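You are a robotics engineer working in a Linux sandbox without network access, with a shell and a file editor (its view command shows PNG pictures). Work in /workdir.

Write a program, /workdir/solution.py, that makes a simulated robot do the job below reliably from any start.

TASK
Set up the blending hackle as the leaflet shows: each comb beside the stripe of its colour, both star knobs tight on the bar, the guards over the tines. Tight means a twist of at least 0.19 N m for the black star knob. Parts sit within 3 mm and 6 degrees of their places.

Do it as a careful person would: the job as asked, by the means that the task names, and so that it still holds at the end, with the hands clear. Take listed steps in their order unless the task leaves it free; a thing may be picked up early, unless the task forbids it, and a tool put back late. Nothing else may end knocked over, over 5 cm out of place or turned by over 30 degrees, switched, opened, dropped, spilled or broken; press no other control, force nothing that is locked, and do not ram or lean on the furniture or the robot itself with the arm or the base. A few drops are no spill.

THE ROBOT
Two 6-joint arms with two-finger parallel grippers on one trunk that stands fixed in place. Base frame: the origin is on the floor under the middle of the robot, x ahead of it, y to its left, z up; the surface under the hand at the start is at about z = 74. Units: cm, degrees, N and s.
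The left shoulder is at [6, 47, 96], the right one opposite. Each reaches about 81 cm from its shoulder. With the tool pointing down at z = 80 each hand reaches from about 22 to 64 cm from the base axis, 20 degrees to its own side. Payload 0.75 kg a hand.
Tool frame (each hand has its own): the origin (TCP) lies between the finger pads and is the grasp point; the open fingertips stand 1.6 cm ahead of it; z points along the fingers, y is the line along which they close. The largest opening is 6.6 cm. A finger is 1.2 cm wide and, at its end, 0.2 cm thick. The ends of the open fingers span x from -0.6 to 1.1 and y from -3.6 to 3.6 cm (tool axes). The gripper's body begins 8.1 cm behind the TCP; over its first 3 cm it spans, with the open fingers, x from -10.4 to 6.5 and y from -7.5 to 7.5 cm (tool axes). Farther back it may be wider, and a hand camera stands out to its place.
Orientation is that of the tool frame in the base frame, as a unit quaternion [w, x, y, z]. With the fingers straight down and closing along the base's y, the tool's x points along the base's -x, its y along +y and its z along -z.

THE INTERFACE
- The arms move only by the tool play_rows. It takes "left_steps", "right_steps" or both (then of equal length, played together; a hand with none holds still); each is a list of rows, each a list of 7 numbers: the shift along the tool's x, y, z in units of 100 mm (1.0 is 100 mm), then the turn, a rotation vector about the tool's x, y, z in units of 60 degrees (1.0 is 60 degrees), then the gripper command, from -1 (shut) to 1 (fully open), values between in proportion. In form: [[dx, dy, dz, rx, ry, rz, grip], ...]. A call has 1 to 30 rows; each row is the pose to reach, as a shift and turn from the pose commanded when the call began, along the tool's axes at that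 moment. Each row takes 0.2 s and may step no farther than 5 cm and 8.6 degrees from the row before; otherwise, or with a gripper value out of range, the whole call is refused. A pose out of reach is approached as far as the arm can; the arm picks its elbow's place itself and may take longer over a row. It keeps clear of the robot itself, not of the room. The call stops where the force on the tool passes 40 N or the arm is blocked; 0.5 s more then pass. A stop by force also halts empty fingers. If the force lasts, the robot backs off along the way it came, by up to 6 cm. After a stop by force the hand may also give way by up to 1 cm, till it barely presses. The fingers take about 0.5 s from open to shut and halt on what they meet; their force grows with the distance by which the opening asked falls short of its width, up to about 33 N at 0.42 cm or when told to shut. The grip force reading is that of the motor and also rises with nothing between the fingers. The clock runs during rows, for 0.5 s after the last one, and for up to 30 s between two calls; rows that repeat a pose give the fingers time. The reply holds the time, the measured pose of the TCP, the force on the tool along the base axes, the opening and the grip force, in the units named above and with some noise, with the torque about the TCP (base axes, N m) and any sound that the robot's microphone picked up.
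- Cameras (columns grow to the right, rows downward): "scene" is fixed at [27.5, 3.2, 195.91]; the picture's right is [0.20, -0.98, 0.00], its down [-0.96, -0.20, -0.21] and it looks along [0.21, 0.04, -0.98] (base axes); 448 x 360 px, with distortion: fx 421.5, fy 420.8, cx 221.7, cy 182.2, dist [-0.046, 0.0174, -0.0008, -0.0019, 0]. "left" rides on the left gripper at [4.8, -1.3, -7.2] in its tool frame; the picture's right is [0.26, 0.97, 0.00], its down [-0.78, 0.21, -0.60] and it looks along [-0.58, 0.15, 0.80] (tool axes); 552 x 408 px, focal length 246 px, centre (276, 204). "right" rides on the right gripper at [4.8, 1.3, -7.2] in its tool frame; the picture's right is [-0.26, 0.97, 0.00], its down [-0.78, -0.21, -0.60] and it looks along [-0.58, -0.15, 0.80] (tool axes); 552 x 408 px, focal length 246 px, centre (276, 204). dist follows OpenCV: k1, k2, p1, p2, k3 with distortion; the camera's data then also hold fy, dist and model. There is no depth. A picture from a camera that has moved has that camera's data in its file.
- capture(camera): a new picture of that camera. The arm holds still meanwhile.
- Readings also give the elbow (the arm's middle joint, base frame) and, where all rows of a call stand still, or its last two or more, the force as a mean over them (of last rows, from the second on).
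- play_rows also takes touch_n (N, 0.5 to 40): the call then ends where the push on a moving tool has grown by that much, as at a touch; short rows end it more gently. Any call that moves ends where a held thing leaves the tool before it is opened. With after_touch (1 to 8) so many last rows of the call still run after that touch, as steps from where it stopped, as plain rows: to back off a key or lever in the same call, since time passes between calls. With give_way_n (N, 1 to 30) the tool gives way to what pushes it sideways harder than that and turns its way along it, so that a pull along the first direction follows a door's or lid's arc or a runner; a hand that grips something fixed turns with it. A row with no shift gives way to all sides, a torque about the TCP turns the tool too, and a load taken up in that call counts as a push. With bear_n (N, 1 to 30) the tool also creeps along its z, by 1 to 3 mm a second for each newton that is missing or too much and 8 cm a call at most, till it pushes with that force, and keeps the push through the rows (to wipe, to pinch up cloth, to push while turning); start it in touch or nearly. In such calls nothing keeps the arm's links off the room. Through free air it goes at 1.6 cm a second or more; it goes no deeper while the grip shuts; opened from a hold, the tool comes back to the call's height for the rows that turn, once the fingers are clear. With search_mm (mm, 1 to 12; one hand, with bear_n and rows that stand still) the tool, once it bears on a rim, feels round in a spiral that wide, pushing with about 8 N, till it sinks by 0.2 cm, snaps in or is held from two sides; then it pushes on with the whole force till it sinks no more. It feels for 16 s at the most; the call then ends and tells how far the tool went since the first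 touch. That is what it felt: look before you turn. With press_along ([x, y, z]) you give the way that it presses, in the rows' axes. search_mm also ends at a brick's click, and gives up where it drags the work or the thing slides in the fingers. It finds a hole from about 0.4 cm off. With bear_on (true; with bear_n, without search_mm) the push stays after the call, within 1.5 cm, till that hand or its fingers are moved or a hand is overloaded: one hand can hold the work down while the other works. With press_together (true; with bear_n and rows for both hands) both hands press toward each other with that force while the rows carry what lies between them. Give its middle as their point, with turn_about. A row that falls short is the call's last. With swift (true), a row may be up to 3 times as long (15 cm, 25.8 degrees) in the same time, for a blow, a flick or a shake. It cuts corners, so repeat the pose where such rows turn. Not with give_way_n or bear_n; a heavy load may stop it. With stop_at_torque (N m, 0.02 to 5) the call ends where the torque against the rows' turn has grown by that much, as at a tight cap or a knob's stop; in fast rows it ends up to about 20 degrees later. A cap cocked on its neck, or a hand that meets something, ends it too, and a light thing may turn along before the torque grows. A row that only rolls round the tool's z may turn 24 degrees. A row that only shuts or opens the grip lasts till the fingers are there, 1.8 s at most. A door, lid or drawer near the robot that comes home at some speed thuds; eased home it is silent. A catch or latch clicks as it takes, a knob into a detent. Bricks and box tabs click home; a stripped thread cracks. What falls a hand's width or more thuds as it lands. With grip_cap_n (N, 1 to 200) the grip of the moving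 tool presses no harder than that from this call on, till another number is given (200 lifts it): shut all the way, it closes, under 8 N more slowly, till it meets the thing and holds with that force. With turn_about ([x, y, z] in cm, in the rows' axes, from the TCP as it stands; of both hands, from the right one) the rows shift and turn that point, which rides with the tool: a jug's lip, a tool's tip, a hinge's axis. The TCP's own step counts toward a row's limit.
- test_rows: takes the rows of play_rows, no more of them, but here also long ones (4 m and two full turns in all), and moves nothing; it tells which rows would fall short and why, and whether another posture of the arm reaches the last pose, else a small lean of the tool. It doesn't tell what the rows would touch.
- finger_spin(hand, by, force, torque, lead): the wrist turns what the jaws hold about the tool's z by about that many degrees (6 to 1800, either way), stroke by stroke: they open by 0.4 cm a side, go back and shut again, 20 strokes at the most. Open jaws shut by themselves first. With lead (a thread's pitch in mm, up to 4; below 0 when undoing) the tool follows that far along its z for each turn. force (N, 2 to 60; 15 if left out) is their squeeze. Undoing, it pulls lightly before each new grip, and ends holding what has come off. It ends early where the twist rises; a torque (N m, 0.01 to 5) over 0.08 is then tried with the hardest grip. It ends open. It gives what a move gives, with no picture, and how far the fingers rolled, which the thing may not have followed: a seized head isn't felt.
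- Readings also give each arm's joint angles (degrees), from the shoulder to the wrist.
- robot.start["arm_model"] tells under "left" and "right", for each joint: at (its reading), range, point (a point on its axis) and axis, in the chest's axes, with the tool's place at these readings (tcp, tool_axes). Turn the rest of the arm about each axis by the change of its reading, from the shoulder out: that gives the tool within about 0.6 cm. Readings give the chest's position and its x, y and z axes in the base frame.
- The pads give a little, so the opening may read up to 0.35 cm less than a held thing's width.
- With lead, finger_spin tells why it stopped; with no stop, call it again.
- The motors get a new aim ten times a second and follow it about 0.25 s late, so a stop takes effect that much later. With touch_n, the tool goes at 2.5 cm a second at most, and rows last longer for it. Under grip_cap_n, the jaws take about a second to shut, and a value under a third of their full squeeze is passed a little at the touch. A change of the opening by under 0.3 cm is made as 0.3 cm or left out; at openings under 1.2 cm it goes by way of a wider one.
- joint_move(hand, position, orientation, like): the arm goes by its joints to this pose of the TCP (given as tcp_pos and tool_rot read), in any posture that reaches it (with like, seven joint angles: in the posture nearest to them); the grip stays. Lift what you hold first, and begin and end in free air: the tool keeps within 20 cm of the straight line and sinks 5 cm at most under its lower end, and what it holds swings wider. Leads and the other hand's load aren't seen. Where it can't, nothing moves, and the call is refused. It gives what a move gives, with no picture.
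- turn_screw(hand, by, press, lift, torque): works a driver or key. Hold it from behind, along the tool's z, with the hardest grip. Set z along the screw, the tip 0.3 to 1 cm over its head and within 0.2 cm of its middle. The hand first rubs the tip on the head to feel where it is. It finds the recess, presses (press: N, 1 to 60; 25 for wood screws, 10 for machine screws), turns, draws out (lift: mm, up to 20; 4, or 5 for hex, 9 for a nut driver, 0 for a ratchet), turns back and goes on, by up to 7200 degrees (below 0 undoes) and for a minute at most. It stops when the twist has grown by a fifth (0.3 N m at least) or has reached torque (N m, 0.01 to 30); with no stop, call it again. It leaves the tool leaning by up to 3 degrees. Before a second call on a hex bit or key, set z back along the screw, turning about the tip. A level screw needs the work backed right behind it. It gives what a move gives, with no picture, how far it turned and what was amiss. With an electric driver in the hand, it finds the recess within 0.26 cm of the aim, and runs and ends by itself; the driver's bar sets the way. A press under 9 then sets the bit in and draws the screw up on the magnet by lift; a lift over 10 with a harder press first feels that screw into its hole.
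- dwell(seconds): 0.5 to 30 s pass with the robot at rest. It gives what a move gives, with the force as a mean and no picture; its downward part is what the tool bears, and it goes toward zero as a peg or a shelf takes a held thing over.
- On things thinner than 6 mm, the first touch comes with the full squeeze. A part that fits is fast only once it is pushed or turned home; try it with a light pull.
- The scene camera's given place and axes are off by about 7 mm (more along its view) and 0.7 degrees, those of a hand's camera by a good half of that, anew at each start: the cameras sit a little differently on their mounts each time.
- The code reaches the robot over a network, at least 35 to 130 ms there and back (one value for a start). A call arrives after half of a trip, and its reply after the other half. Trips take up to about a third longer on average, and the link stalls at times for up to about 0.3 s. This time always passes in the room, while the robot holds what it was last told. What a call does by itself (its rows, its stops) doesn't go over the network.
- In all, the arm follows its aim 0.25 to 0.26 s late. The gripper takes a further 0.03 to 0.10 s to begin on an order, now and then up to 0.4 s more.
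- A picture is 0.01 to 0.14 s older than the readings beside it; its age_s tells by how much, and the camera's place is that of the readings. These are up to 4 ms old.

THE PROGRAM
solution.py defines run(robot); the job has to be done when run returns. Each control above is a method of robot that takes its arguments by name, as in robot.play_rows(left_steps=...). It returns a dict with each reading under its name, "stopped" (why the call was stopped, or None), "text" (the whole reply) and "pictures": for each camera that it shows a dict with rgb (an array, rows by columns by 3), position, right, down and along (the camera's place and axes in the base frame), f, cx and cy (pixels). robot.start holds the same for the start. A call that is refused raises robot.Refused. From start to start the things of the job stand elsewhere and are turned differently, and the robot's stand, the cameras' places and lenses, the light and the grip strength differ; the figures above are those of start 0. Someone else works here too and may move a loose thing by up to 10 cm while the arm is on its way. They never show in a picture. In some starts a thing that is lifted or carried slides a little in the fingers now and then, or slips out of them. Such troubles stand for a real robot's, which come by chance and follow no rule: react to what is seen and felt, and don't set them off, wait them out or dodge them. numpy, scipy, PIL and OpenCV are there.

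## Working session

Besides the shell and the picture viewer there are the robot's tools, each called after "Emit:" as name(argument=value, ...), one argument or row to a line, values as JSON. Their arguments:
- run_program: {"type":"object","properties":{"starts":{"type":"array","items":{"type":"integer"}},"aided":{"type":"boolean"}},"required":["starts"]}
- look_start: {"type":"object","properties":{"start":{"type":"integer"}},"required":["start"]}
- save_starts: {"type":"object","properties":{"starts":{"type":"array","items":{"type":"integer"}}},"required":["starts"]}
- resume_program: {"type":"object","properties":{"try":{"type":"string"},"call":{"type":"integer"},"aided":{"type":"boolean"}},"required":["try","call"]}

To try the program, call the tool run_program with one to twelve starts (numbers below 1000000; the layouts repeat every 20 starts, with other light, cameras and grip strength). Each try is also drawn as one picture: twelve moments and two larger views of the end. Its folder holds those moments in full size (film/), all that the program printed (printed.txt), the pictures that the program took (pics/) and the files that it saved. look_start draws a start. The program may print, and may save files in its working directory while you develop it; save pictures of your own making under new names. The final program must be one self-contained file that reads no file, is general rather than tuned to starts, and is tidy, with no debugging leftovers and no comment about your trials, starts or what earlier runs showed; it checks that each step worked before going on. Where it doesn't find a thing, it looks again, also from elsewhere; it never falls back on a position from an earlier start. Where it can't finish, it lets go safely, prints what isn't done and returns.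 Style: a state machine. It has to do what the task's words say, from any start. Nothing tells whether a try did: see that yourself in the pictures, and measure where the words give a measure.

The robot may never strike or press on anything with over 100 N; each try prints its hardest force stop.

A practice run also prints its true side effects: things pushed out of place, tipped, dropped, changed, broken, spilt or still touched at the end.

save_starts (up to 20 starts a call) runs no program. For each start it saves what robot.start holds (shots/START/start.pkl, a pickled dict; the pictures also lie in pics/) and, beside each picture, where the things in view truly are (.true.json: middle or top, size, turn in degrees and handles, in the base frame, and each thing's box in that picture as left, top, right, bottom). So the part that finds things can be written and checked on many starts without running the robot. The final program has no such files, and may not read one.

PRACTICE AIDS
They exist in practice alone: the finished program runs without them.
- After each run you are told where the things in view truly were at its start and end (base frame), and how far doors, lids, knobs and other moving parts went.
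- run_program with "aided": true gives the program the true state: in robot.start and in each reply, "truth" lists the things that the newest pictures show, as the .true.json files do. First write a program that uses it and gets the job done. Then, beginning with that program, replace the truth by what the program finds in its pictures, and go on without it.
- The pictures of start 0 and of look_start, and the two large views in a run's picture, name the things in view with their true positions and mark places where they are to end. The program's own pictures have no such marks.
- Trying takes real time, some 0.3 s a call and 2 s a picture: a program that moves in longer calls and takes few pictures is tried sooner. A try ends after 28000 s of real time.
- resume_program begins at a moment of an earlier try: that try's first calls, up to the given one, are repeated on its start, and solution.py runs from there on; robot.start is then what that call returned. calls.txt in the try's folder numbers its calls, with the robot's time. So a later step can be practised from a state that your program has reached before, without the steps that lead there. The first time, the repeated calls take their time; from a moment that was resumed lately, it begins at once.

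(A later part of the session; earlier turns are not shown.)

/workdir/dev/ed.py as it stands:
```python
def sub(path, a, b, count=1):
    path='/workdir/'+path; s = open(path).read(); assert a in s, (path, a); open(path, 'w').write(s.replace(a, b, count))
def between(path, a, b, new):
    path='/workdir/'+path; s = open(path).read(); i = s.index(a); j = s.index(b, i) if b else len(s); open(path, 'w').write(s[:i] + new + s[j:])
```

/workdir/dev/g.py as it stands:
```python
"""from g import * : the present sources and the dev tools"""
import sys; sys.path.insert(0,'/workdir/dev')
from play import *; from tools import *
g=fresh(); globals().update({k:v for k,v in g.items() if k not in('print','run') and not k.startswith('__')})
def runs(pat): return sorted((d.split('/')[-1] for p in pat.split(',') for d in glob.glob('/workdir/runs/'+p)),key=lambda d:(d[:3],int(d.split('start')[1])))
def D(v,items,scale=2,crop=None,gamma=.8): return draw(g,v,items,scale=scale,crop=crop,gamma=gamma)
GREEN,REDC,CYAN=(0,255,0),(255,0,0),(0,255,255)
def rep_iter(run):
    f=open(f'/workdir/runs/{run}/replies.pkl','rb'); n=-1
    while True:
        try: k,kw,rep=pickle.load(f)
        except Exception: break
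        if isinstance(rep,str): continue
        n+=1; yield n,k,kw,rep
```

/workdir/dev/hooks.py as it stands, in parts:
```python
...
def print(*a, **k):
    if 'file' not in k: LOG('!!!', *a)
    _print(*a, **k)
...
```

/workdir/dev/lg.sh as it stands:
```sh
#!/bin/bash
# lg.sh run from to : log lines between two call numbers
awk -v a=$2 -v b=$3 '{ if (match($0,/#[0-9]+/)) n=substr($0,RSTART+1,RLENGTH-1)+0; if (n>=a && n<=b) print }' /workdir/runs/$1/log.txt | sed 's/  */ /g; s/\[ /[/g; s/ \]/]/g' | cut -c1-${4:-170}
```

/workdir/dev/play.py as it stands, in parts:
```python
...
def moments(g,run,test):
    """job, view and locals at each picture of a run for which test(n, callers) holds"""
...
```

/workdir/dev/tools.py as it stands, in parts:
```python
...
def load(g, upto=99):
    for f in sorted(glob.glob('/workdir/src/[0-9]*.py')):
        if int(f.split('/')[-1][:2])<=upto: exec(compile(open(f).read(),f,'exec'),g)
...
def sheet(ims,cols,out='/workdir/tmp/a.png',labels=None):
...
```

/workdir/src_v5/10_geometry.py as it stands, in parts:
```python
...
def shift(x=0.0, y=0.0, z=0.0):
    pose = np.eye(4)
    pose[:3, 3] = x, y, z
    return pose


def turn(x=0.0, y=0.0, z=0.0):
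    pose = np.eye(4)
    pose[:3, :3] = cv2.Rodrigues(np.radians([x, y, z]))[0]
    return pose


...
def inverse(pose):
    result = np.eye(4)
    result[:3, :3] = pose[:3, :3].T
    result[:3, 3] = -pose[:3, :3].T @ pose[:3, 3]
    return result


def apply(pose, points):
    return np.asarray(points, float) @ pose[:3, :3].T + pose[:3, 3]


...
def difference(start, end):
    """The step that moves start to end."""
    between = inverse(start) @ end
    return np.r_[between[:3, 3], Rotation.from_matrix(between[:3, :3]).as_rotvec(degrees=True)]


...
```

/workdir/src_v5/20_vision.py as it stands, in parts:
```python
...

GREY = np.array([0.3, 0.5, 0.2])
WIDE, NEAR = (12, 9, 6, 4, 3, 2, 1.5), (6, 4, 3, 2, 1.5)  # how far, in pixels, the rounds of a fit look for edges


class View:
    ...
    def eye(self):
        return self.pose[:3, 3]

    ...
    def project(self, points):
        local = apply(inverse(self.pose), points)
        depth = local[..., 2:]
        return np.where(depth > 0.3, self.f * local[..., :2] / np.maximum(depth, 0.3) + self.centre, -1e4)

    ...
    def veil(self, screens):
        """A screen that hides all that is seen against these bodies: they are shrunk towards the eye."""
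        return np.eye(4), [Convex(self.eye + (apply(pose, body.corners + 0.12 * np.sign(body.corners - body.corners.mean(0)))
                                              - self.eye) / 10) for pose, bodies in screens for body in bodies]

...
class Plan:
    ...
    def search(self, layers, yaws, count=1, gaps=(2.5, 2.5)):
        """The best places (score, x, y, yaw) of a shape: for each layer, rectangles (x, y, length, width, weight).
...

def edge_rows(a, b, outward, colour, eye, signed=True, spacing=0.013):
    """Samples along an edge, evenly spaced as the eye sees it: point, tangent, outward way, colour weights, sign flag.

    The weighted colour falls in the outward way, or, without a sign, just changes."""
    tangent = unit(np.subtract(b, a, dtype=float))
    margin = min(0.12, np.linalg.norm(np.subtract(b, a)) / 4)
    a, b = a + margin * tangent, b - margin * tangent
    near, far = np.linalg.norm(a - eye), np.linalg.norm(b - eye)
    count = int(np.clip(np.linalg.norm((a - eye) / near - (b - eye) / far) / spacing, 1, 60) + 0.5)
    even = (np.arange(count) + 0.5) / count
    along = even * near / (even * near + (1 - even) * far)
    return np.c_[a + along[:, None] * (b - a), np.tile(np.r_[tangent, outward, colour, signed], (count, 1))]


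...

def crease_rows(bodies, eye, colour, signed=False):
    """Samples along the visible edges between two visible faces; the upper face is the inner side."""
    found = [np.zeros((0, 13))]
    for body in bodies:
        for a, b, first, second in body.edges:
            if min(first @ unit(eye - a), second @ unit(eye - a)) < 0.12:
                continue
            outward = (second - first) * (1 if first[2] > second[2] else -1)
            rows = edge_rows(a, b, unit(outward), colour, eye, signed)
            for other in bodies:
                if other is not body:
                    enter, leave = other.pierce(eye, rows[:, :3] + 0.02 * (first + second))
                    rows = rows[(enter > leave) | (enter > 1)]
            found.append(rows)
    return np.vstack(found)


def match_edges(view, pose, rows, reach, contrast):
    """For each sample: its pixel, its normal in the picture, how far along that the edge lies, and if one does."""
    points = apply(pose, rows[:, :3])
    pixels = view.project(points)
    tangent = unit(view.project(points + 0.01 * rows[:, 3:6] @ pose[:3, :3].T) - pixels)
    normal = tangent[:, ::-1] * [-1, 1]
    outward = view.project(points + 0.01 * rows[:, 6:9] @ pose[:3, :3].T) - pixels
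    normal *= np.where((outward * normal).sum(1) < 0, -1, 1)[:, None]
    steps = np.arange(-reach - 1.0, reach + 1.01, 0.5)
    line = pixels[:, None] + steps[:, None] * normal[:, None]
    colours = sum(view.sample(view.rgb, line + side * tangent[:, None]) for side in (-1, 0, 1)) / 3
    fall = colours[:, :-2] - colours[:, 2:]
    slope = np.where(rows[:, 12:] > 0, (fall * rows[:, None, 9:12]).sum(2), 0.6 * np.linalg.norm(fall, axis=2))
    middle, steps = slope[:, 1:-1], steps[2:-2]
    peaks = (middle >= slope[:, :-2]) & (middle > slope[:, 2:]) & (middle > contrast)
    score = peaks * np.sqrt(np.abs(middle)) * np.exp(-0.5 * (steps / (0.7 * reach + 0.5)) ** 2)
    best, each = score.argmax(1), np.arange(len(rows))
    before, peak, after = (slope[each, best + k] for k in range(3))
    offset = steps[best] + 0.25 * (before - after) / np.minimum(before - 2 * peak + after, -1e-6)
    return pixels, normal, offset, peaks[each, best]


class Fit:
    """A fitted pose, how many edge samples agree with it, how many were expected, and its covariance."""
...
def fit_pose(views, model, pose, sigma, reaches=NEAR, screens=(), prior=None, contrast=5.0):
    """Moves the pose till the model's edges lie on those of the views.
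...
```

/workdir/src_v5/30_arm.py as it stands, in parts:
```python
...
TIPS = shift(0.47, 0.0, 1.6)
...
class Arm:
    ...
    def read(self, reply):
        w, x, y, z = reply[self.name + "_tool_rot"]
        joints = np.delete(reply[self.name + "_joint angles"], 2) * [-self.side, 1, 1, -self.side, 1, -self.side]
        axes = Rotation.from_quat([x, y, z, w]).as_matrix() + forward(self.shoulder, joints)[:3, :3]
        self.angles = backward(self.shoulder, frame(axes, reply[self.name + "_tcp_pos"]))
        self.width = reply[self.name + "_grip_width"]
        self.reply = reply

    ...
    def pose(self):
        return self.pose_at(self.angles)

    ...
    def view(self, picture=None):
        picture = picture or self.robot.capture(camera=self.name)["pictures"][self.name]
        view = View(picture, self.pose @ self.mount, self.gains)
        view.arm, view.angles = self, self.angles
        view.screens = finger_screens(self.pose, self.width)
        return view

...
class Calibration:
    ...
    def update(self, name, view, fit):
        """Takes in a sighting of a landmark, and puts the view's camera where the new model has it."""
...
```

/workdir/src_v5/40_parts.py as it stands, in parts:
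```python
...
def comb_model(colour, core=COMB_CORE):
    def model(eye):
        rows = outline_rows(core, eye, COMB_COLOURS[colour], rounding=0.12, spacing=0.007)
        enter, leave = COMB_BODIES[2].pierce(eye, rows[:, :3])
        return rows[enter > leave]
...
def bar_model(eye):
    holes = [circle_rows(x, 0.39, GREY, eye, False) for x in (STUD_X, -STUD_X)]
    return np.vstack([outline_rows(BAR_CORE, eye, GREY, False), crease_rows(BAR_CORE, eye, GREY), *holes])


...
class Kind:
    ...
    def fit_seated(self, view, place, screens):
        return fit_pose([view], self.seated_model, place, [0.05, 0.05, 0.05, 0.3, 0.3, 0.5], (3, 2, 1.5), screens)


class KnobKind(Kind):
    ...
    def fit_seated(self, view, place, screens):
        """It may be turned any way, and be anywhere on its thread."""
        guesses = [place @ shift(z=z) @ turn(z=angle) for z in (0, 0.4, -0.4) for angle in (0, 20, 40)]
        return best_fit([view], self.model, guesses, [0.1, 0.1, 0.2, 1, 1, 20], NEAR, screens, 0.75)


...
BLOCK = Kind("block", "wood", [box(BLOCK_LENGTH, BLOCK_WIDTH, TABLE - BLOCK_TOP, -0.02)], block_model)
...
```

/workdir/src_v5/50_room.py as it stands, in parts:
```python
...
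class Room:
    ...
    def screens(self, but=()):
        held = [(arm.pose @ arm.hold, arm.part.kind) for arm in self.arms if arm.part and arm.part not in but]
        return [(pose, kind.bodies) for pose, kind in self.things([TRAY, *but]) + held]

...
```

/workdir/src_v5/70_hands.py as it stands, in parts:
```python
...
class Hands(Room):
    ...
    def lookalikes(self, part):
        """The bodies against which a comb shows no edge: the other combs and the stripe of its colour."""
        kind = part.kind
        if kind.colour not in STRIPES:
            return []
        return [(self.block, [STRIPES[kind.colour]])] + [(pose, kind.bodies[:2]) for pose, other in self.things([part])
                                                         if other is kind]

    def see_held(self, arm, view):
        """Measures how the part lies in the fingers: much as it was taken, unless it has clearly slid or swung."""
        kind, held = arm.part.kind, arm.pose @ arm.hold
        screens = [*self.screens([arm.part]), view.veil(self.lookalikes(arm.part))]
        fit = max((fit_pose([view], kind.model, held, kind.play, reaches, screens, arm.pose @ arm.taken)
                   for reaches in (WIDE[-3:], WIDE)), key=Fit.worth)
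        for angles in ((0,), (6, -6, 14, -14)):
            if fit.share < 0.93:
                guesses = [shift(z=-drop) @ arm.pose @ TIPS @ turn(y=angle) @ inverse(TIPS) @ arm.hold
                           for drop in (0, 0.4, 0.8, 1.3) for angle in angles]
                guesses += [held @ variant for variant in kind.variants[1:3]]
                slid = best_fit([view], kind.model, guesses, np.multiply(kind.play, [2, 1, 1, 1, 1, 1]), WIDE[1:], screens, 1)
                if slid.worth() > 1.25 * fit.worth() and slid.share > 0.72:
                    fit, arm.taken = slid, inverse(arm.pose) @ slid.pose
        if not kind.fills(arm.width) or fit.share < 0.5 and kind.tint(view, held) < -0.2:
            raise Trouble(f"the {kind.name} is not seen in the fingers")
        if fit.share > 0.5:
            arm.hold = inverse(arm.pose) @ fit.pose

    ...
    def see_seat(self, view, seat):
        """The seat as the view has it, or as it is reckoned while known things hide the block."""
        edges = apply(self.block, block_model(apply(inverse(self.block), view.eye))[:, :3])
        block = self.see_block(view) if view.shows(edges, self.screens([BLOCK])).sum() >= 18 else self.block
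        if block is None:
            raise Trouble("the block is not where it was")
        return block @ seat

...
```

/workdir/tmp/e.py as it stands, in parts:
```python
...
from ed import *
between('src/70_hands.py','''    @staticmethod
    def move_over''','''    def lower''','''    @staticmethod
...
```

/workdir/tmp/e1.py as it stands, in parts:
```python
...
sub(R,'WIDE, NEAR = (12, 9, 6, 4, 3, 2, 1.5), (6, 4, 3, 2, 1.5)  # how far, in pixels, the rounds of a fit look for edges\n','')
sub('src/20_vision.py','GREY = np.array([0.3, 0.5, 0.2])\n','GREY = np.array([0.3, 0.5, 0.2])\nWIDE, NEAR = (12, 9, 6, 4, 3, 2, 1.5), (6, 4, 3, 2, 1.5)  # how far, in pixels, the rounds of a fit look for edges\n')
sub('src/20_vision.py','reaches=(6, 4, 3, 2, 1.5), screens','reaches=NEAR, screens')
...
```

View /workdir/tmp/a.png

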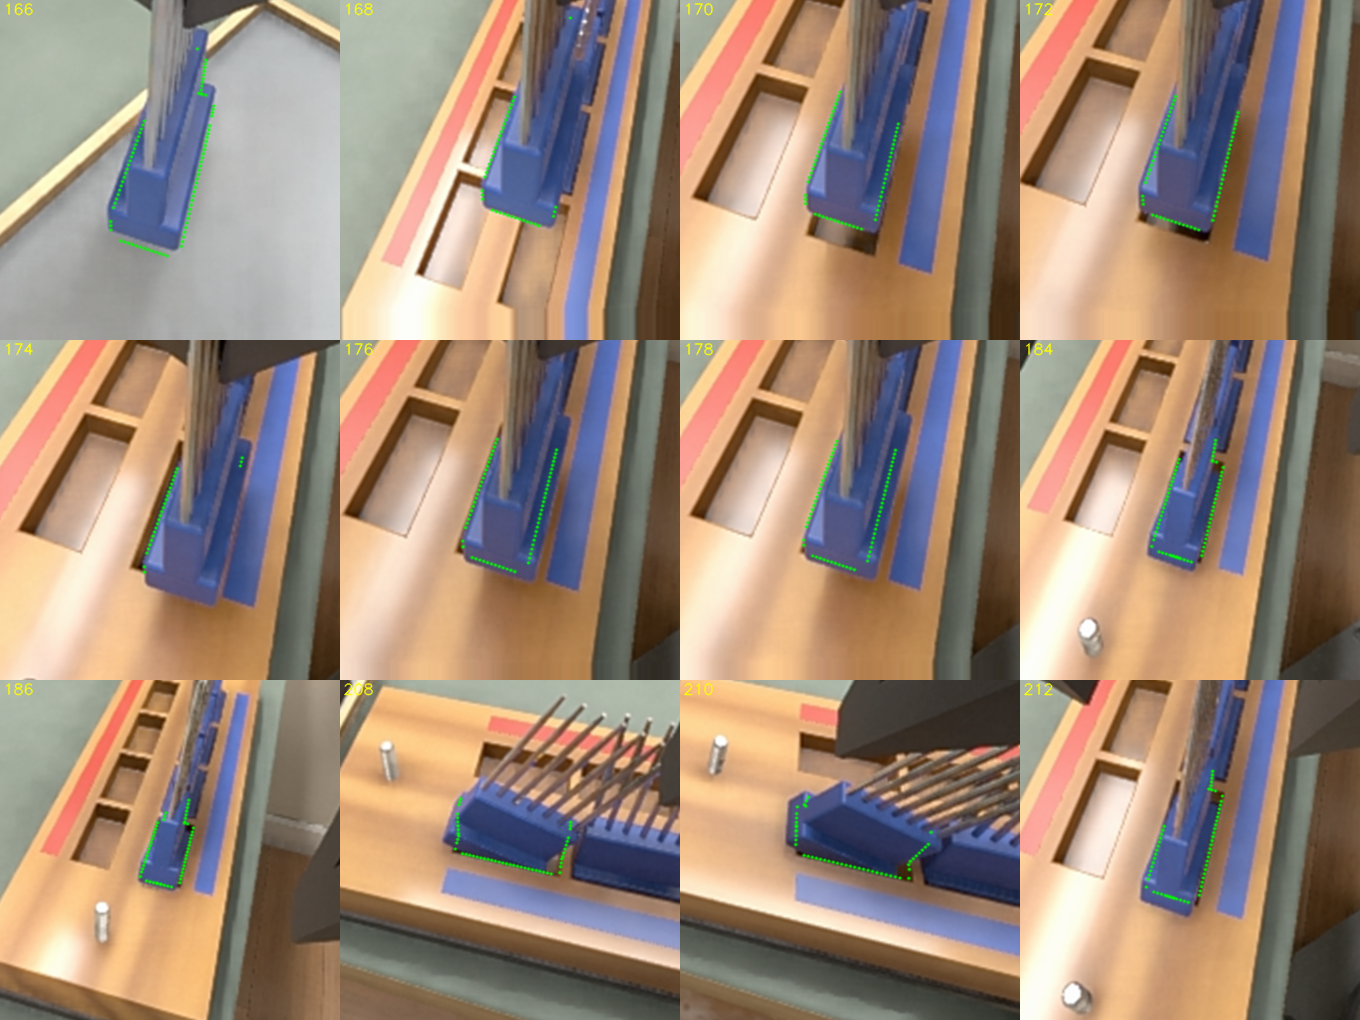

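```bash
cd /workdir; cat > tmp/p.py <<'E'
import sys; sys.path.insert(0,'/workdir/dev')
from g import *
ims=[];lab=[];H=None
for j,v,loc in moments(g,'028_start217',lambda n,c: n in(166,168,170,172,174,176,178,217)):
    a=v.arm; k=a.part.kind; sc=[*j.screens([a.part]), v.veil(j.lookalikes(a.part))]
    if H is None:
        f=fit_pose([v],k.model,a.pose@a.hold,k.play,WIDE,j.screens([a.part]),a.pose@a.taken); H=inverse(a.pose)@f.pose; c=v.project(apply(f.pose,k.middle))
    fs=[fit_pose([v],k.model,a.pose@TIPS@turn(y=an)@inverse(TIPS)@H@shift(z=z),[.5,.3,.5,3,5,5],WIDE,j.screens([a.part])) for an in(0,5,-5) for z in(0,.4,-.4)]
    f=max(fs,key=Fit.worth)
    print(v.n,'%.2f %d'%(f.share,f.count),difference(a.pose@H,f.pose),'w',v.width, a.reply['left_contact_force'])
    ims.append(D(v,[(a.pose@H,k.model,GREEN,j.screens([a.part])),(f.pose,k.model,REDC,j.screens([a.part]))],3,(c[0],c[1],110,130)))
    lab.append(v.n)
sheet(ims,4,labels=lab)
E
python tmp/p.py; dev/lg.sh 028_start217 162 182 150 | grep "rows\|grip"
```

```text
 #162 grip l 1.6 -> 1.57 0.2
 #163 t280 l rows 7 tip [66.62 23.02 80.56] miss [0.09 -0.03 0.09] lean 19 w 1.57 F [-4.9, 2.0, 2.3] 
 #164 grip l 0.0 -> 0.14 25.5
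 #165 t283 l rows 5 tip [66.51 22.93 83.28] miss [-0.09 -0.03 -0.25] lean 19 w 0.14 F [17.4, -6.1, -2.5] 
 #167 t289 l rows 22 tip [37.08 3.28 94.27] miss [0.11 0.07 -0.05] lean 16 w 0.14 F [10.3, -12.2, 0.7] 
 #169 t292 l rows 9 tip [37.08 2.68 85.55] miss [0.09 -0.05 0.28] lean 16 w 0.14 F [1.9, -3.0, 3.3] 
 #171 t294 l rows 4 tip [37.05 2.74 84.67] miss [-0.03 0.01 0.06] lean 16 w 0.14 F [1.6, -2.4, 3.1] 
 #173 t296 l rows 3 tip [36.6 3.1 84.84] miss [-0.35 0.11 -0.5] lean 15 w 0.14 F [-6.7, 7.4, -1.6] 
 #175 t298 l rows 3 tip [36.82 3.05 85.05] miss [-0.12 0.07 -0.3] lean 14 w 0.14 F [-7.5, 10.1, 0.5] 
 #177 t299 l rows 3 tip [36.9 3.12 85.44] miss [-0.01 0.06 -0.25] lean 14 w 0.14 F [0.9, -0.3, -5.2] 
 #179 t301 l rows 3 tip [36.85 3.16 85.89] miss [-0.03 0.02 -0.2] lean 14 w 0.14 F [0.4, -0.2, -6.5] 
 #180 t302 l rows 5 tip [37.11 2.98 84.83] miss [0.22 -0.16 0.44] lean 14 w 0.14 F [2.4, -1.2, 3.8] push [2.88 -4.71 -6.9] twist 0.02
 #181 grip l 1.6 -> 1.54 0.0
 #182 t305 l rows 5 tip [37.15 2.91 88.2] miss [0.07 -0.1 0.07] lean 15 w 1.54 F [2.7, -0.4, -5.2] Traceback (most recent call last):
  File "/workdir/tmp/p.py", line 10, in <module>
    print(v.n,'%.2f %d'%(f.share,f.count),difference(a.pose@H,f.pose),'w',v.width, a.reply['left_contact_force'])
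                                                                          ^^^^^^^
AttributeError: 'View' object has no attribute 'width'
```

```bash
cd /workdir; sed -i "s/,'w',v.width, a.reply\['left_contact_force'\]//" tmp/p.py; python tmp/p.py
```

```text
166 0.95 81 [ 0.29  0.04  0.37 -0.13  1.57  0.53]
168 0.82 80 [ 0.43 -0.02  1.63  2.92 -1.3  -0.05]
170 0.84 82 [ 0.41  0.28  0.91 -1.55  0.95  0.61]
172 0.86 78 [ 0.38  0.17  0.77 -0.65  1.03  0.32]
174 0.79 78 [ 0.23  0.4   0.65 -3.41 -0.05  0.45]
176 0.78 87 [-0.01  0.72  0.84 -6.18 -3.02  0.79]
178 0.87 76 [ 0.12 -0.01  0.59  0.88 -0.91  0.52]
217 0.84 73 [-0.36  0.01  0.5  -0.17  4.94  3.33]
```

View /workdir/tmp/a.png

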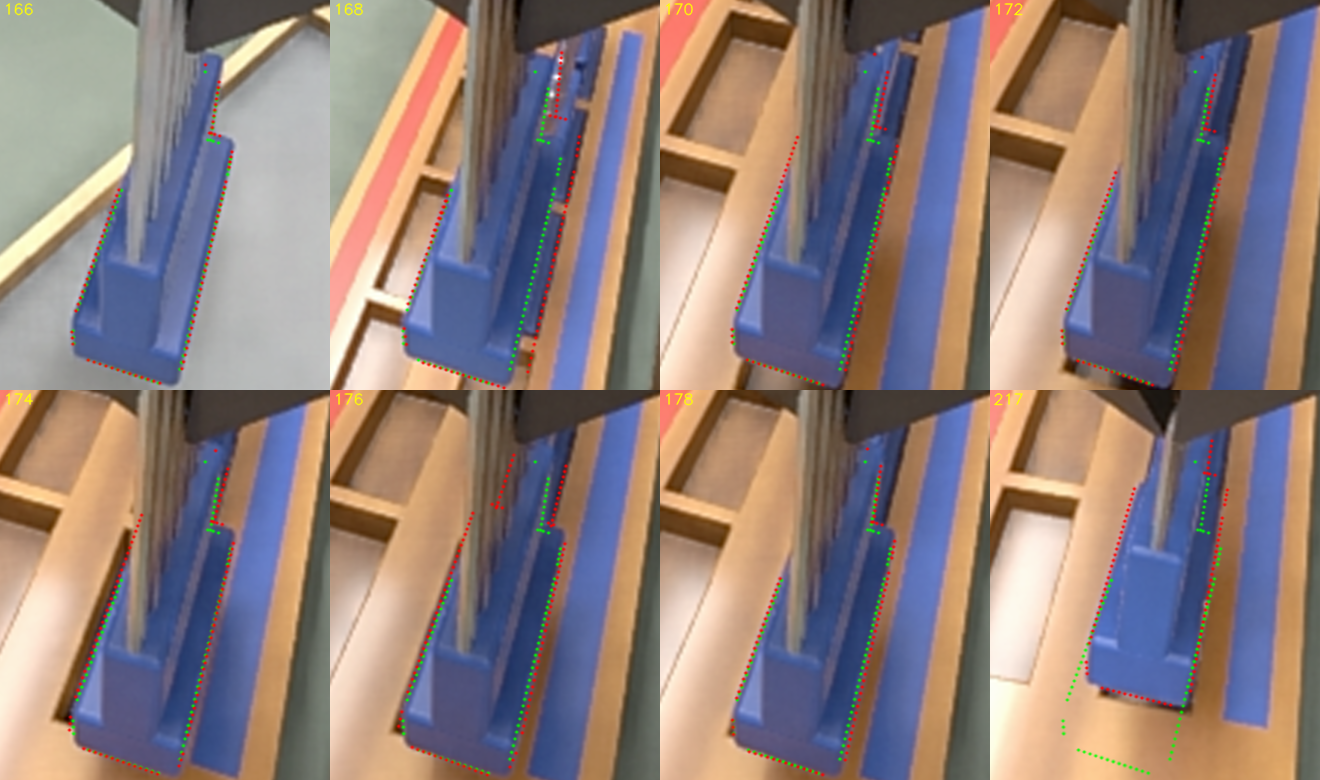

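```bash
cd /workdir; cat > tmp/held2.py <<'E'
"""replays the in-hand comb fits and the seated checks of recorded runs with the present sources"""
import sys; sys.path.insert(0,'/workdir/dev')
from g import *
out=open(sys.argv[2],'w')
for run in runs(sys.argv[1]):
    mem={}
    for j,v,loc in moments(g,run,lambda n,c: n<420):
        a=v.arm
        if a.part and 'comb' in a.part.kind.name:
            if 'take' in v.chain: mem={'hold':a.hold,'taken':a.taken,'n':v.n,'first':a.taken}
            if not mem: continue
            a.hold,a.taken=mem['hold'],mem['taken']; a.width=.14
            open('/workdir/tmp/log.txt','w').close()
            last=[]
            old=g['LOG']; g['LOG']=lambda *x: last.append(' '.join(map(str,x)))
            try: j.see_held(a,v)
            except Trouble as e: last.append('TROUBLE')
            g['LOG']=old
            d=difference(mem['taken'],a.taken)
            print(run,v.n,'H',re.search(r'share (\S+) n (\d+)',last[0]).expand(r'\1 \2'),'SLID '+str(d.round(1)) if abs(d).max()>1e-6 else '',difference(mem['first'],a.hold).round(2),'TROUBLE'*('TROUBLE' in last),file=out,flush=True)
            mem.update(hold=a.hold,taken=a.taken)
        elif 'seated' in v.chain and 'confirm' in v.chain and loc['part'] is not None and 'comb' in loc['part'].kind.name:
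            k=loc['part'].kind; seat=loc['seat']
            try: blk=j.see_seat(v,np.eye(4))
            except Trouble: continue
            f=k.fit_seated(v,blk@seat,j.screens([BLOCK,loc['part']]))
            print(run,v.n,'S %.2f %d'%(f.share,f.count),file=out,flush=True)
E
(timeout 550 python tmp/held2.py '028_start217,028_start215,028_start206,028_start205,028_start208,025_start115' tmp/h_old.txt 2>&1 | tail -3) &
sleep 8; python - <<'E'
import sys; sys.path.insert(0,'/workdir/dev')
from ed import *
sub('src/20_vision.py','''    """Samples along an edge, evenly spaced as the eye sees it: point, tangent, outward way, colour weights, sign flag.

    The weighted colour falls in the outward way, or, without a sign, just changes."""''','''    """Samples along an edge, evenly spaced as the eye sees it: point, tangent, outward way, colour weights, sort.

    The sort tells what the weighted colour does in the outward way."""''')
s=open('/workdir/src/20_vision.py').read()
s=s.replace('signed=True','sort=FALLS').replace('signed=False','sort=CHANGES').replace('signed','sort')
s=s.replace('GREY = np.array([0.3, 0.5, 0.2])\n','GREY = np.array([0.3, 0.5, 0.2])\nCHANGES, FALLS, ENDS = range(3)  # what a colour does at an edge\n')
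open('/workdir/src/20_vision.py','w').write(s)
sub('src/20_vision.py','''    fall = colours[:, :-2] - colours[:, 2:]
    slope = np.where(rows[:, 12:] > 0, (fall * rows[:, None, 9:12]).sum(2), 0.6 * np.linalg.norm(fall, axis=2))
''','''    weighted, sort = (colours * rows[:, None, 9:12]).sum(2), rows[:, 12:]
    slope = np.where(sort == CHANGES, 0.6 * np.linalg.norm(colours[:, :-2] - colours[:, 2:], axis=2),
                     weighted[:, :-2] - weighted[:, 2:])
''')
sub('src/20_vision.py','''(middle > contrast)
''','''(middle > contrast)
    peaks &= (sort != ENDS) | (weighted[:, 4:] < 0.62 * weighted[:, :-4])
''')
s=open('/workdir/src/40_parts.py').read()
s=s.replace('eye, False)','eye, CHANGES)').replace('GREY, False)','GREY, CHANGES)').replace('COMB_COLOURS[colour], rounding','COMB_COLOURS[colour], ENDS, rounding')
open('/workdir/src/40_parts.py','w').write(s)
E
grep -n "False" src/40_parts.py; timeout 540 python tmp/held2.py '028_start217,028_start215,028_start206,028_start205,028_start208,025_start115' tmp/h_new.txt 2>&1 | tail -3; wait
for f in old new; do echo == $f; grep "SLID\|TROUBLE" tmp/h_$f.txt | sed 's/  */ /g; s/\[ /[/g' | cut -c1-120; awk '$3=="H"{a+=$4;b+=$5;n++} $3=="S"{s=s" "$4} END{print a/n,b/n,n; print s}' tmp/h_$f.txt; done
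```

```text
== old
025_start115 155 H 0.86 43 SLID [0.2 0. -0.8 0.2 13.2 -0.1] [0.2 0.01 -0.82 0.2 13.21 -0.07] 
025_start115 252 H 0.98 62 SLID [0. 0. -0.6 0.1 -1.4 0.3] [0.05 0.02 -0.57 0.06 -1.4 0.29] 
025_start115 270 H 1.00 67 SLID [0. 0. -0.3 -0.2 0.1 0.6] [0.04 0.04 -0.32 -0.17 0.15 0.56] 
028_start205 127 H 0.94 65 SLID [0.4 -0. -0. -0.1 4.4 -0.1] [0.4 -0.04 -0.05 -0.08 4.37 -0.07] 
028_start205 133 H 0.96 54 SLID [-0.4 0. 0.1 0.5 -4.6 -0.5] [-0.01 -0.03 0.13 0.41 -0.23 -0.6 ] 
028_start206 133 H 1.00 63 SLID [-0. 0. 0.3 -0.6 1. -0.4] [-0.01 0.04 0.29 -0.63 1.01 -0.35] 
028_start206 177 H 0.84 70 SLID [-0.1 -0. -0.1 -0. -5.3 0.3] [-0.06 -0.01 -0.06 -0.03 -5.31 0.28] 
028_start206 179 H 0.91 75 SLID [-0. -0. -0.4 0.2 0.3 -0. ] [-0.06 -0.03 -0.41 0.15 -5.04 0.27] 
028_start206 243 H 1.00 46 SLID [0. 0. -0.5 -0.1 0.4 0.2] [0.01 0.01 -0.5 -0.07 0.37 0.21] 
028_start208 189 H 0.99 77 SLID [0.1 -0.1 0.3 0.8 -0.3 -0.2] [0.07 -0.07 0.26 0.82 -0.25 -0.16] 
028_start208 205 H 0.98 45 SLID [-0.5 0.1 0.2 -0.5 -4.1 -1.1] [-0.53 0.09 0.25 -0.49 -4.08 -1.09] 
028_start215 169 H 0.97 34 SLID [-0. -0.1 -0.9 -0.5 -0.5 0.9] [-0.05 -0.06 -0.87 -0.51 -0.49 0.86] 
028_start215 179 H 0.98 56 SLID [-0. -0. 0.2 0.8 -0.6 -0.9] [-0.06 -0.08 -0.63 0.27 -1.13 0. ] 
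028_start215 261 H 1.00 41 SLID [0. -0. -0.4 -0.3 0.1 0.3] [0.01 -0.04 -0.43 -0.34 0.13 0.35] 
028_start215 285 H 1.00 66 SLID [0. -0.1 0.1 -0.8 -17.1 -0.7] [0.01 -0.1 0.1 -0.75 -17.09 -0.72] 
028_start215 287 H 1.00 60 SLID [-0.1 -0. -0.1 0.5 -6.2 -0.1] [-0. -0.12 -0.06 -0.26 -23.26 -0.69] 
028_start215 289 H 0.86 36 SLID [0.1 -0. 0.1 0.6 -14.1 0.1] [0.06 -0.13 0.05 0.28 -37.32 -0.47] 
028_start215 327 H 1.00 40 SLID [-0. 0. -0.3 0.3 0.1 -0.4] [-0.03 0.04 -0.33 0.26 0.07 -0.4 ] 
028_start215 343 H 1.00 63 SLID [-0.1 -0. -0.1 -0.1 6. -0.1] [-0.11 0.01 -0.43 0.19 6.03 -0.53] 
028_start217 172 H 1.00 24 SLID [-0.3 -0.1 -0.7 -1.3 1.7 0.1] [-0.31 -0.14 -0.7 -1.33 1.74 0.06] 
028_start217 176 H 1.00 25 SLID [-0.1 -0. -0.4 -0.4 0.5 0.1] [-0.41 -0.19 -1.07 -1.68 2.26 0.12] 
028_start217 178 H 1.00 24 SLID [-0.1 -0. -0.4 -0.2 0.3 -0. ] [-0.51 -0.22 -1.45 -1.84 2.55 0.07] 
0.957517 62.0621 290
 0.97 0.96 0.97 1.00 0.99 0.93 1.00 1.00 0.91 0.91 0.94 0.90 0.91 0.84 0.82 0.75 1.00 0.93 0.96 0.94 0.97 0.97 0.94 0.96 1.00 0.96 0.97 0.96 0.96 0.91 0.90 0.81 0.99 0.98 0.94 0.93 0.91 0.93 0.87 0.81 1.00 1.00 1.00 0.56 0.55 0.64 0.90 0.97 0.96 0.99
== new
025_start115 252 H 0.98 62 SLID [0. 0. -0.6 0.1 -1.4 0.3] [0.05 0.02 -0.57 0.06 -1.39 0.26] 
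025_start115 270 H 1.00 67 SLID [0. 0. -0.3 -0.2 0.1 0.6] [0.04 0.04 -0.32 -0.16 0.14 0.59] 
028_start205 115 H 0.94 77 SLID [-0.1 0.1 0.2 -0.6 0.8 0.1] [-0.11 0.05 0.24 -0.62 0.81 0.15] 
028_start205 127 H 0.93 64 SLID [0.4 -0. -0. -0.1 4.4 -0. ] [0.41 -0.04 -0.03 -0.08 4.39 -0.04] 
028_start205 137 H 1.00 52 SLID [-0. -0. 0.1 0.5 -0.6 -1.1] [0.41 -0.04 0.1 0.34 3.82 -1.14] 
028_start205 153 H 0.98 48 SLID [-0.4 0. -0.4 -0. -4.1 -0.2] [-0.39 0.01 -0.41 -0.05 -4.06 -0.21] 
028_start205 155 H 0.77 44 SLID [0.4 0. 0.1 -0.2 4.6 -0.2] [-0.03 0.02 -0.29 -0.2 0.54 -0.38] 
028_start206 133 H 1.00 63 SLID [-0. 0. 0.3 -0.6 1. -0.4] [-0.01 0.04 0.28 -0.62 1. -0.36] 
028_start206 202 H 0.98 62 SLID [-0. -0.1 -0.3 0.4 -0.4 0.4] [-0.01 -0.06 -0.27 0.38 -0.38 0.45] 
028_start206 243 H 1.00 46 SLID [0. 0. -0.5 -0.1 0.4 0.2] [0. 0.01 -0.5 -0.06 0.36 0.2 ] 
028_start208 189 H 0.97 76 SLID [0.1 -0.1 0.3 0.8 -0.3 -0.2] [0.07 -0.07 0.25 0.84 -0.26 -0.18] 
028_start208 205 H 0.88 45 SLID [-0.1 0.1 0.2 -0.4 0.5 -0.6] [-0.06 0.08 0.25 -0.42 0.45 -0.56] 
028_start208 323 H 0.79 42 SLID [-0. 0.1 0.2 -0.1 -0. -0.2] [-0.02 0.06 0.18 -0.1 -0.04 -0.19] 
028_start215 169 H 0.97 34 SLID [-0. -0. -0.6 -0.5 -0.5 0.9] [-0. -0.03 -0.56 -0.47 -0.5 0.86] 
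028_start215 263 H 0.98 56 SLID [-0. -0. -0.5 -0.4 -0.1 0.2] [-0.01 -0. -0.51 -0.4 -0.1 0.25] 
028_start215 285 H 1.00 66 SLID [0. -0.1 0.1 -0.8 -17.1 -0.7] [0.01 -0.1 0.1 -0.75 -17.09 -0.73] 
028_start215 287 H 1.00 57 SLID [0.4 0. 0. 0.4 -2. -0.2] [0.39 -0.1 0.26 -0.34 -19.07 -0.9 ] 
028_start215 289 H 0.80 41 SLID [-0. -0. 0.2 0.6 -13.7 0.6] [0.3 -0.11 0.43 0.07 -32.75 -0.16] 
028_start215 327 H 1.00 40 SLID [-0. 0. -0.3 0.3 0.1 -0.4] [-0.03 0.04 -0.34 0.27 0.06 -0.37] 
028_start215 343 H 1.00 63 SLID [-0.1 -0. -0.1 -0.1 6.2 -0.2] [-0.09 0.01 -0.45 0.19 6.26 -0.53] 
028_start217 172 H 1.00 24 SLID [-0.3 -0.1 -0.7 -1.3 1.7 0.1] [-0.31 -0.14 -0.7 -1.33 1.74 0.06] 
028_start217 176 H 1.00 25 SLID [-0.1 -0. -0.4 -0.4 0.5 0.1] [-0.4 -0.19 -1.07 -1.68 2.25 0.14] 
028_start217 178 H 1.00 24 SLID [-0.1 -0. -0.4 -0.2 0.3 -0.1] [-0.51 -0.22 -1.45 -1.84 2.56 0.09] 
0.950034 61.7069 290
 0.97 0.91 0.94 0.96 0.97 0.86 0.94 0.94 0.91 0.88 0.93 0.82 0.90 0.81 0.76 0.69 1.00 0.94 0.96 0.91 0.97 0.89 0.89 0.90 1.00 0.93 0.94 0.93 0.96 0.88 0.85 0.74 0.99 0.94 0.88 0.85 0.93 0.88 0.84 0.82 1.00 0.96 0.96 0.52 0.47 0.63 0.89 0.91 0.91 0.93
```

```bash
cd /workdir; cp src_v5/20_vision.py src_v5/40_parts.py src/; python - <<'E'
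import sys; sys.path.insert(0,'/workdir/dev')
from ed import *
sub('src/70_hands.py','''screens = [*self.screens([arm.part]), view.veil''','''screens = [*self.screens([arm.part, BLOCK]), view.veil''')
sub('src/70_hands.py','for drop in (0, 0.4, 0.8, 1.3)','for drop in (0, 0.4, 0.8, 1.3, -0.45)')
E
(timeout 550 python tmp/held2.py '028_start217,028_start215,028_start206' tmp/h_new.txt 2>&1 | tail -3) &
timeout 550 python tmp/held2.py '028_start205,028_start208,025_start115,025_start117' tmp/h_new2.txt 2>&1 | tail -3; wait; cat tmp/h_new2.txt >> tmp/h_new.txt
for f in new; do echo == $f; grep "SLID\|TROUBLE" tmp/h_$f.txt | sed 's/  */ /g; s/\[ /[/g' | cut -c1-120; awk '$3=="H"{a+=$4;b+=$5;n++} END{print a/n,b/n,n}' tmp/h_$f.txt; done; grep "start217 1[67]" tmp/h_new.txt
```

```text
== new
028_start206 133 H 1.00 65 SLID [-0.1 0. 0.5 -0.4 0.7 0. ] [-0.08 0.01 0.55 -0.39 0.75 0.02] 
028_start206 177 H 0.84 70 SLID [-0.1 -0. -0.1 -0. -5.3 0.3] [-0.06 -0.01 -0.06 -0.03 -5.31 0.28] 
028_start206 179 H 0.91 75 SLID [-0. -0. -0.4 0.2 0.3 -0. ] [-0.06 -0.03 -0.41 0.15 -5.04 0.27] 
028_start206 243 H 1.00 46 SLID [0. 0. -0.5 -0.1 0.4 0.2] [0.01 0.01 -0.5 -0.07 0.37 0.21] 
028_start215 169 H 0.97 34 SLID [-0. -0.1 -0.9 -0.5 -0.5 0.9] [-0.05 -0.06 -0.87 -0.51 -0.49 0.86] 
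028_start215 179 H 1.00 57 SLID [0.1 0. 0.6 0.6 -0.5 -0.5] [0.01 -0.04 -0.32 0.12 -1.01 0.38] 
028_start215 261 H 1.00 41 SLID [0. -0. -0.4 -0.3 0.1 0.3] [0.01 -0.04 -0.43 -0.34 0.13 0.35] 
028_start215 285 H 1.00 66 SLID [0. -0.1 0.1 -0.8 -17.1 -0.7] [0.01 -0.1 0.1 -0.75 -17.09 -0.72] 
028_start215 287 H 1.00 60 SLID [-0.1 -0. -0.1 0.5 -6.2 -0.1] [-0. -0.12 -0.06 -0.26 -23.26 -0.69] 
028_start215 289 H 0.95 53 SLID [0. 0. 0.5 0.3 -13. 2.2] [-0.16 -0.09 0.37 -0.46 -36.24 1.55] 
028_start215 327 H 1.00 40 SLID [-0. 0. -0.3 0.3 0.1 -0.4] [-0.03 0.04 -0.33 0.26 0.07 -0.4 ] 
028_start215 343 H 1.00 63 SLID [-0.1 -0. -0.1 -0.1 6. -0.1] [-0.11 0.01 -0.43 0.19 6.03 -0.53] 
028_start217 132 H 0.93 53 SLID [0.1 -0. 0.5 0.5 -0.4 0.7] [0.11 -0.04 0.46 0.5 -0.37 0.66] 
028_start217 168 H 0.98 41 SLID [0.1 -0.1 0.7 0.4 -0.2 0.3] [0.09 -0.06 0.71 0.43 -0.2 0.34] 
028_start217 219 H 0.86 36 SLID [-0. -0.1 0.6 -0.3 1. 0.7] [-0.01 -0.06 0.57 -0.27 0.99 0.7 ] 
028_start217 221 H 0.93 52 SLID [0.1 0. 0.4 0.2 -0.3 1. ] [0.06 -0.04 1.01 -0.09 0.7 1.67] 
025_start115 155 H 0.90 63 SLID [-0.3 -0. 0.6 0.3 0.6 -0.4] [-0.3 -0.02 0.61 0.31 0.63 -0.42] 
025_start115 252 H 0.98 62 SLID [0. 0. -0.6 0.1 -1.4 0.3] [0.05 0.02 -0.57 0.06 -1.4 0.29] 
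025_start115 270 H 1.00 67 SLID [0. 0. -0.3 -0.2 0.1 0.6] [0.04 0.04 -0.32 -0.17 0.15 0.56] 
025_start117 124 H 0.91 86 SLID [0.1 -0. 0.4 0.6 -1.5 0.5] [0.14 -0.02 0.44 0.63 -1.48 0.51] 
025_start117 192 H 0.95 60 SLID [0.1 0.1 0.5 1.4 -0.4 -0.4] [0.11 0.09 0.49 1.42 -0.4 -0.38] 
025_start117 196 H 1.00 65 SLID [-0.2 -0.1 0.4 -1.4 2. 1. ] [-0.12 -0. 0.86 0.07 1.62 0.66] 
025_start117 198 H 1.00 63 SLID [0.1 -0. -0.3 0.4 5.6 0.2] [-0.01 -0.02 0.56 0.42 7.22 0.89] 
025_start117 200 H 1.00 55 SLID [0.3 0. 0.3 0.2 5.2 -0.2] [0.31 0.02 0.85 0.6 12.41 0.68] 
025_start117 206 H 1.00 62 SLID [0. -0. 0.6 0.1 -0. -0.5] [0.46 -0.03 1.43 0.64 12.37 0.12] 
028_start205 115 H 0.94 79 SLID [-0.2 0. 0.5 -0.5 1.1 0.6] [-0.18 0.02 0.5 -0.51 1.12 0.6 ] 
028_start205 127 H 0.94 65 SLID [0.4 -0. -0. -0.1 4.4 -0.1] [0.4 -0.04 -0.05 -0.08 4.37 -0.07] 
028_start205 131 H 1.00 50 SLID [0. 0. 0.5 0.4 -0.6 -0.4] [0.49 -0. 0.43 0.34 3.81 -0.52] 
028_start208 189 H 0.99 77 SLID [0.1 -0.1 0.3 0.8 -0.3 -0.2] [0.07 -0.07 0.26 0.82 -0.25 -0.16] 
028_start208 205 H 0.98 50 SLID [-0.2 0.1 0.6 -0.8 0.8 0.2] [-0.18 0.06 0.59 -0.76 0.8 0.23] 
028_start208 228 H 0.92 34 SLID [-0.3 0. 0.4 -0.4 3.6 0.5] [-0.32 0. 0.42 -0.4 3.61 0.5 ] 
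028_start208 323 H 0.91 51 SLID [-0.1 0. 0.6 -0.4 0.4 0.5] [-0.1 0.04 0.55 -0.43 0.38 0.53] 
0.963618 64.8706 340
028_start217 166 H 0.86 73  [-0.04 -0.08  0.25  0.1   0.18 -0.37] 
028_start217 168 H 0.98 41 SLID [ 0.1 -0.1  0.7  0.4 -0.2  0.3] [ 0.09 -0.06  0.71  0.43 -0.2   0.34] 
028_start217 170 H 1.00 61  [ 0.1  -0.08  0.85  0.74 -0.54  0.35] 
028_start217 172 H 1.00 63  [ 0.1  -0.07  0.83  0.72 -0.53  0.1 ] 
028_start217 174 H 0.89 64  [ 0.09 -0.08  0.73  0.29 -0.29  0.36] 
028_start217 176 H 1.00 72  [ 0.1  -0.07  0.87  0.75 -0.67  0.05] 
028_start217 178 H 1.00 72  [ 0.1  -0.07  0.82  0.68 -0.49  0.1 ] 
```

```bash
cd /workdir; python - <<'E'
import sys; sys.path.insert(0,'/workdir/dev')
from ed import *
sub('src/70_hands.py','for drop in (0, 0.4, 0.8, 1.3, -0.45)','for drop in (0, 0.4, 0.8, 1.3)')
E
timeout 550 python tmp/held2.py '028_start217' tmp/h_new.txt 2>&1 | tail -3; grep "start217 [12][1267]" tmp/h_new.txt | sed 's/  */ /g; s/\[ /[/g'
python - <<'E'
import json,glob
for s in (17,5):
    T={}
    for f in glob.glob(f'/workdir/shots/{s}/pics/*.true.json'):
        for t in json.load(open(f))['things']: T[(t['name'],tuple(t['centre']))]=t
    print([(t['name'][:4],t['centre']) for t in T.values() if 'comb' in t['name']])
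E
grep -h "sight.*comb" runs/028*/log.txt | sed 's/\[ */[/g; s/  */ /g' | awk '{gsub(/[\[\]]/,""); print $7, $9, $11}' | python -c "
import sys,numpy as np
R=[l.split() for l in sys.stdin]
for c in('blue','red'):
    a=np.array([[float(x) for x in r[1:]] for r in R if r[0]==c]); a=a[a[:,1]<82.3]
    for lo,hi in((0,48),(48,56),(56,62),(62,90)):
        b=a[(a[:,0]>lo)&(a[:,0]<=hi),1]; print(c,lo,len(b),b.mean().round(2),b.std().round(2))
"
```

```text
028_start217 111 H 0.97 90 [0.09 -0.05 0.29 0.42 -0.97 0.27] 
028_start217 113 H 0.95 88 [0.1 -0.05 0.3 0.49 -0.94 0.29] 
028_start217 115 H 0.97 90 [0.1 -0.05 0.3 0.48 -0.93 0.34] 
028_start217 117 H 0.97 90 [0.1 -0.05 0.28 0.46 -1.01 0.27] 
028_start217 123 S 1.00 67
028_start217 166 H 0.86 73 [-0.04 -0.08 0.25 0.1 0.18 -0.37] 
028_start217 168 H 0.88 38 [-0.04 -0.07 0.05 -0.7 0.77 0.3 ] 
028_start217 170 H 0.59 36 [-0.05 0. 0.02 -0.01 0.8 0.06] 
028_start217 172 H 0.61 39 [-0.05 0. 0.02 -0.01 0.76 -0.08] 
028_start217 174 H 0.58 41 [-0.04 -0.07 0.11 -0.53 0.5 -1.09] 
028_start217 176 H 0.66 46 [-0.05 -0. 0.01 -0.02 0.75 0.12] 
028_start217 178 H 0.66 46 [-0.05 -0. 0.01 -0.02 0.77 0.02] 
028_start217 217 H 0.52 32 [-0.08 -0.09 0.07 -0.81 1.34 0.03] 
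028_start217 219 H 0.68 28 [-0.08 -0.09 0.05 -0.85 1.35 0.28] 
028_start217 221 H 0.75 40 [-0.09 -0.07 0.08 -0.6 1.28 -0.36] 
028_start217 223 H 0.69 40 [-0.08 -0.08 0.07 -0.69 1.29 -0.11] 
028_start217 225 H 0.63 37 [-0.08 -0.08 0.07 -0.68 1.24 -0.13] 
028_start217 261 H 0.95 35 [0. 0. -0.01 0.04 -0.05 0.1 ] 
028_start217 263 H 1.00 67 [-0.01 0.02 0.08 -0.11 0.18 0.09] 
028_start217 268 S 0.97 66
028_start217 275 H 0.99 73 [0. -0.03 0. -0.06 0.23 0.23] 
028_start217 277 H 0.89 34 [-0.01 -0.04 -0.03 -0.06 0.26 0.63] 
028_start217 279 H 1.00 56 [-0.01 -0.01 0.04 0.05 -0.03 -0.06] 
[('fine', [68.4, 33.2, 79.2]), ('fine', [53.4, 26.2, 79.2]), ('fine', [50.4, 19.3, 79.2]), ('fine', [66.4, 22.8, 79.2]), ('coar', [60.0, 27.2, 79.2]), ('coar', [56.9, 33.6, 79.2]), ('coar', [57.2, 18.2, 79.2]), ('coar', [47.7, 28.5, 79.2])]
[('fine', [58.6, 42.0, 79.2]), ('fine', [52.6, 32.1, 79.2]), ('fine', [36.8, 24.7, 79.2]), ('fine', [60.8, 23.5, 79.2]), ('coar', [62.0, 33.9, 79.2]), ('coar', [49.7, 40.6, 79.2]), ('coar', [47.3, 25.8, 79.2]), ('coar', [43.7, 30.0, 79.2])]
blue 0 15 81.01 0.1
blue 48 15 81.01 0.19
blue 56 13 81.03 0.09
blue 62 5 80.89 0.22
red 0 24 81.05 0.1
red 48 15 81.09 0.11
red 56 8 81.06 0.09
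red 62 2 80.9 0.15
```

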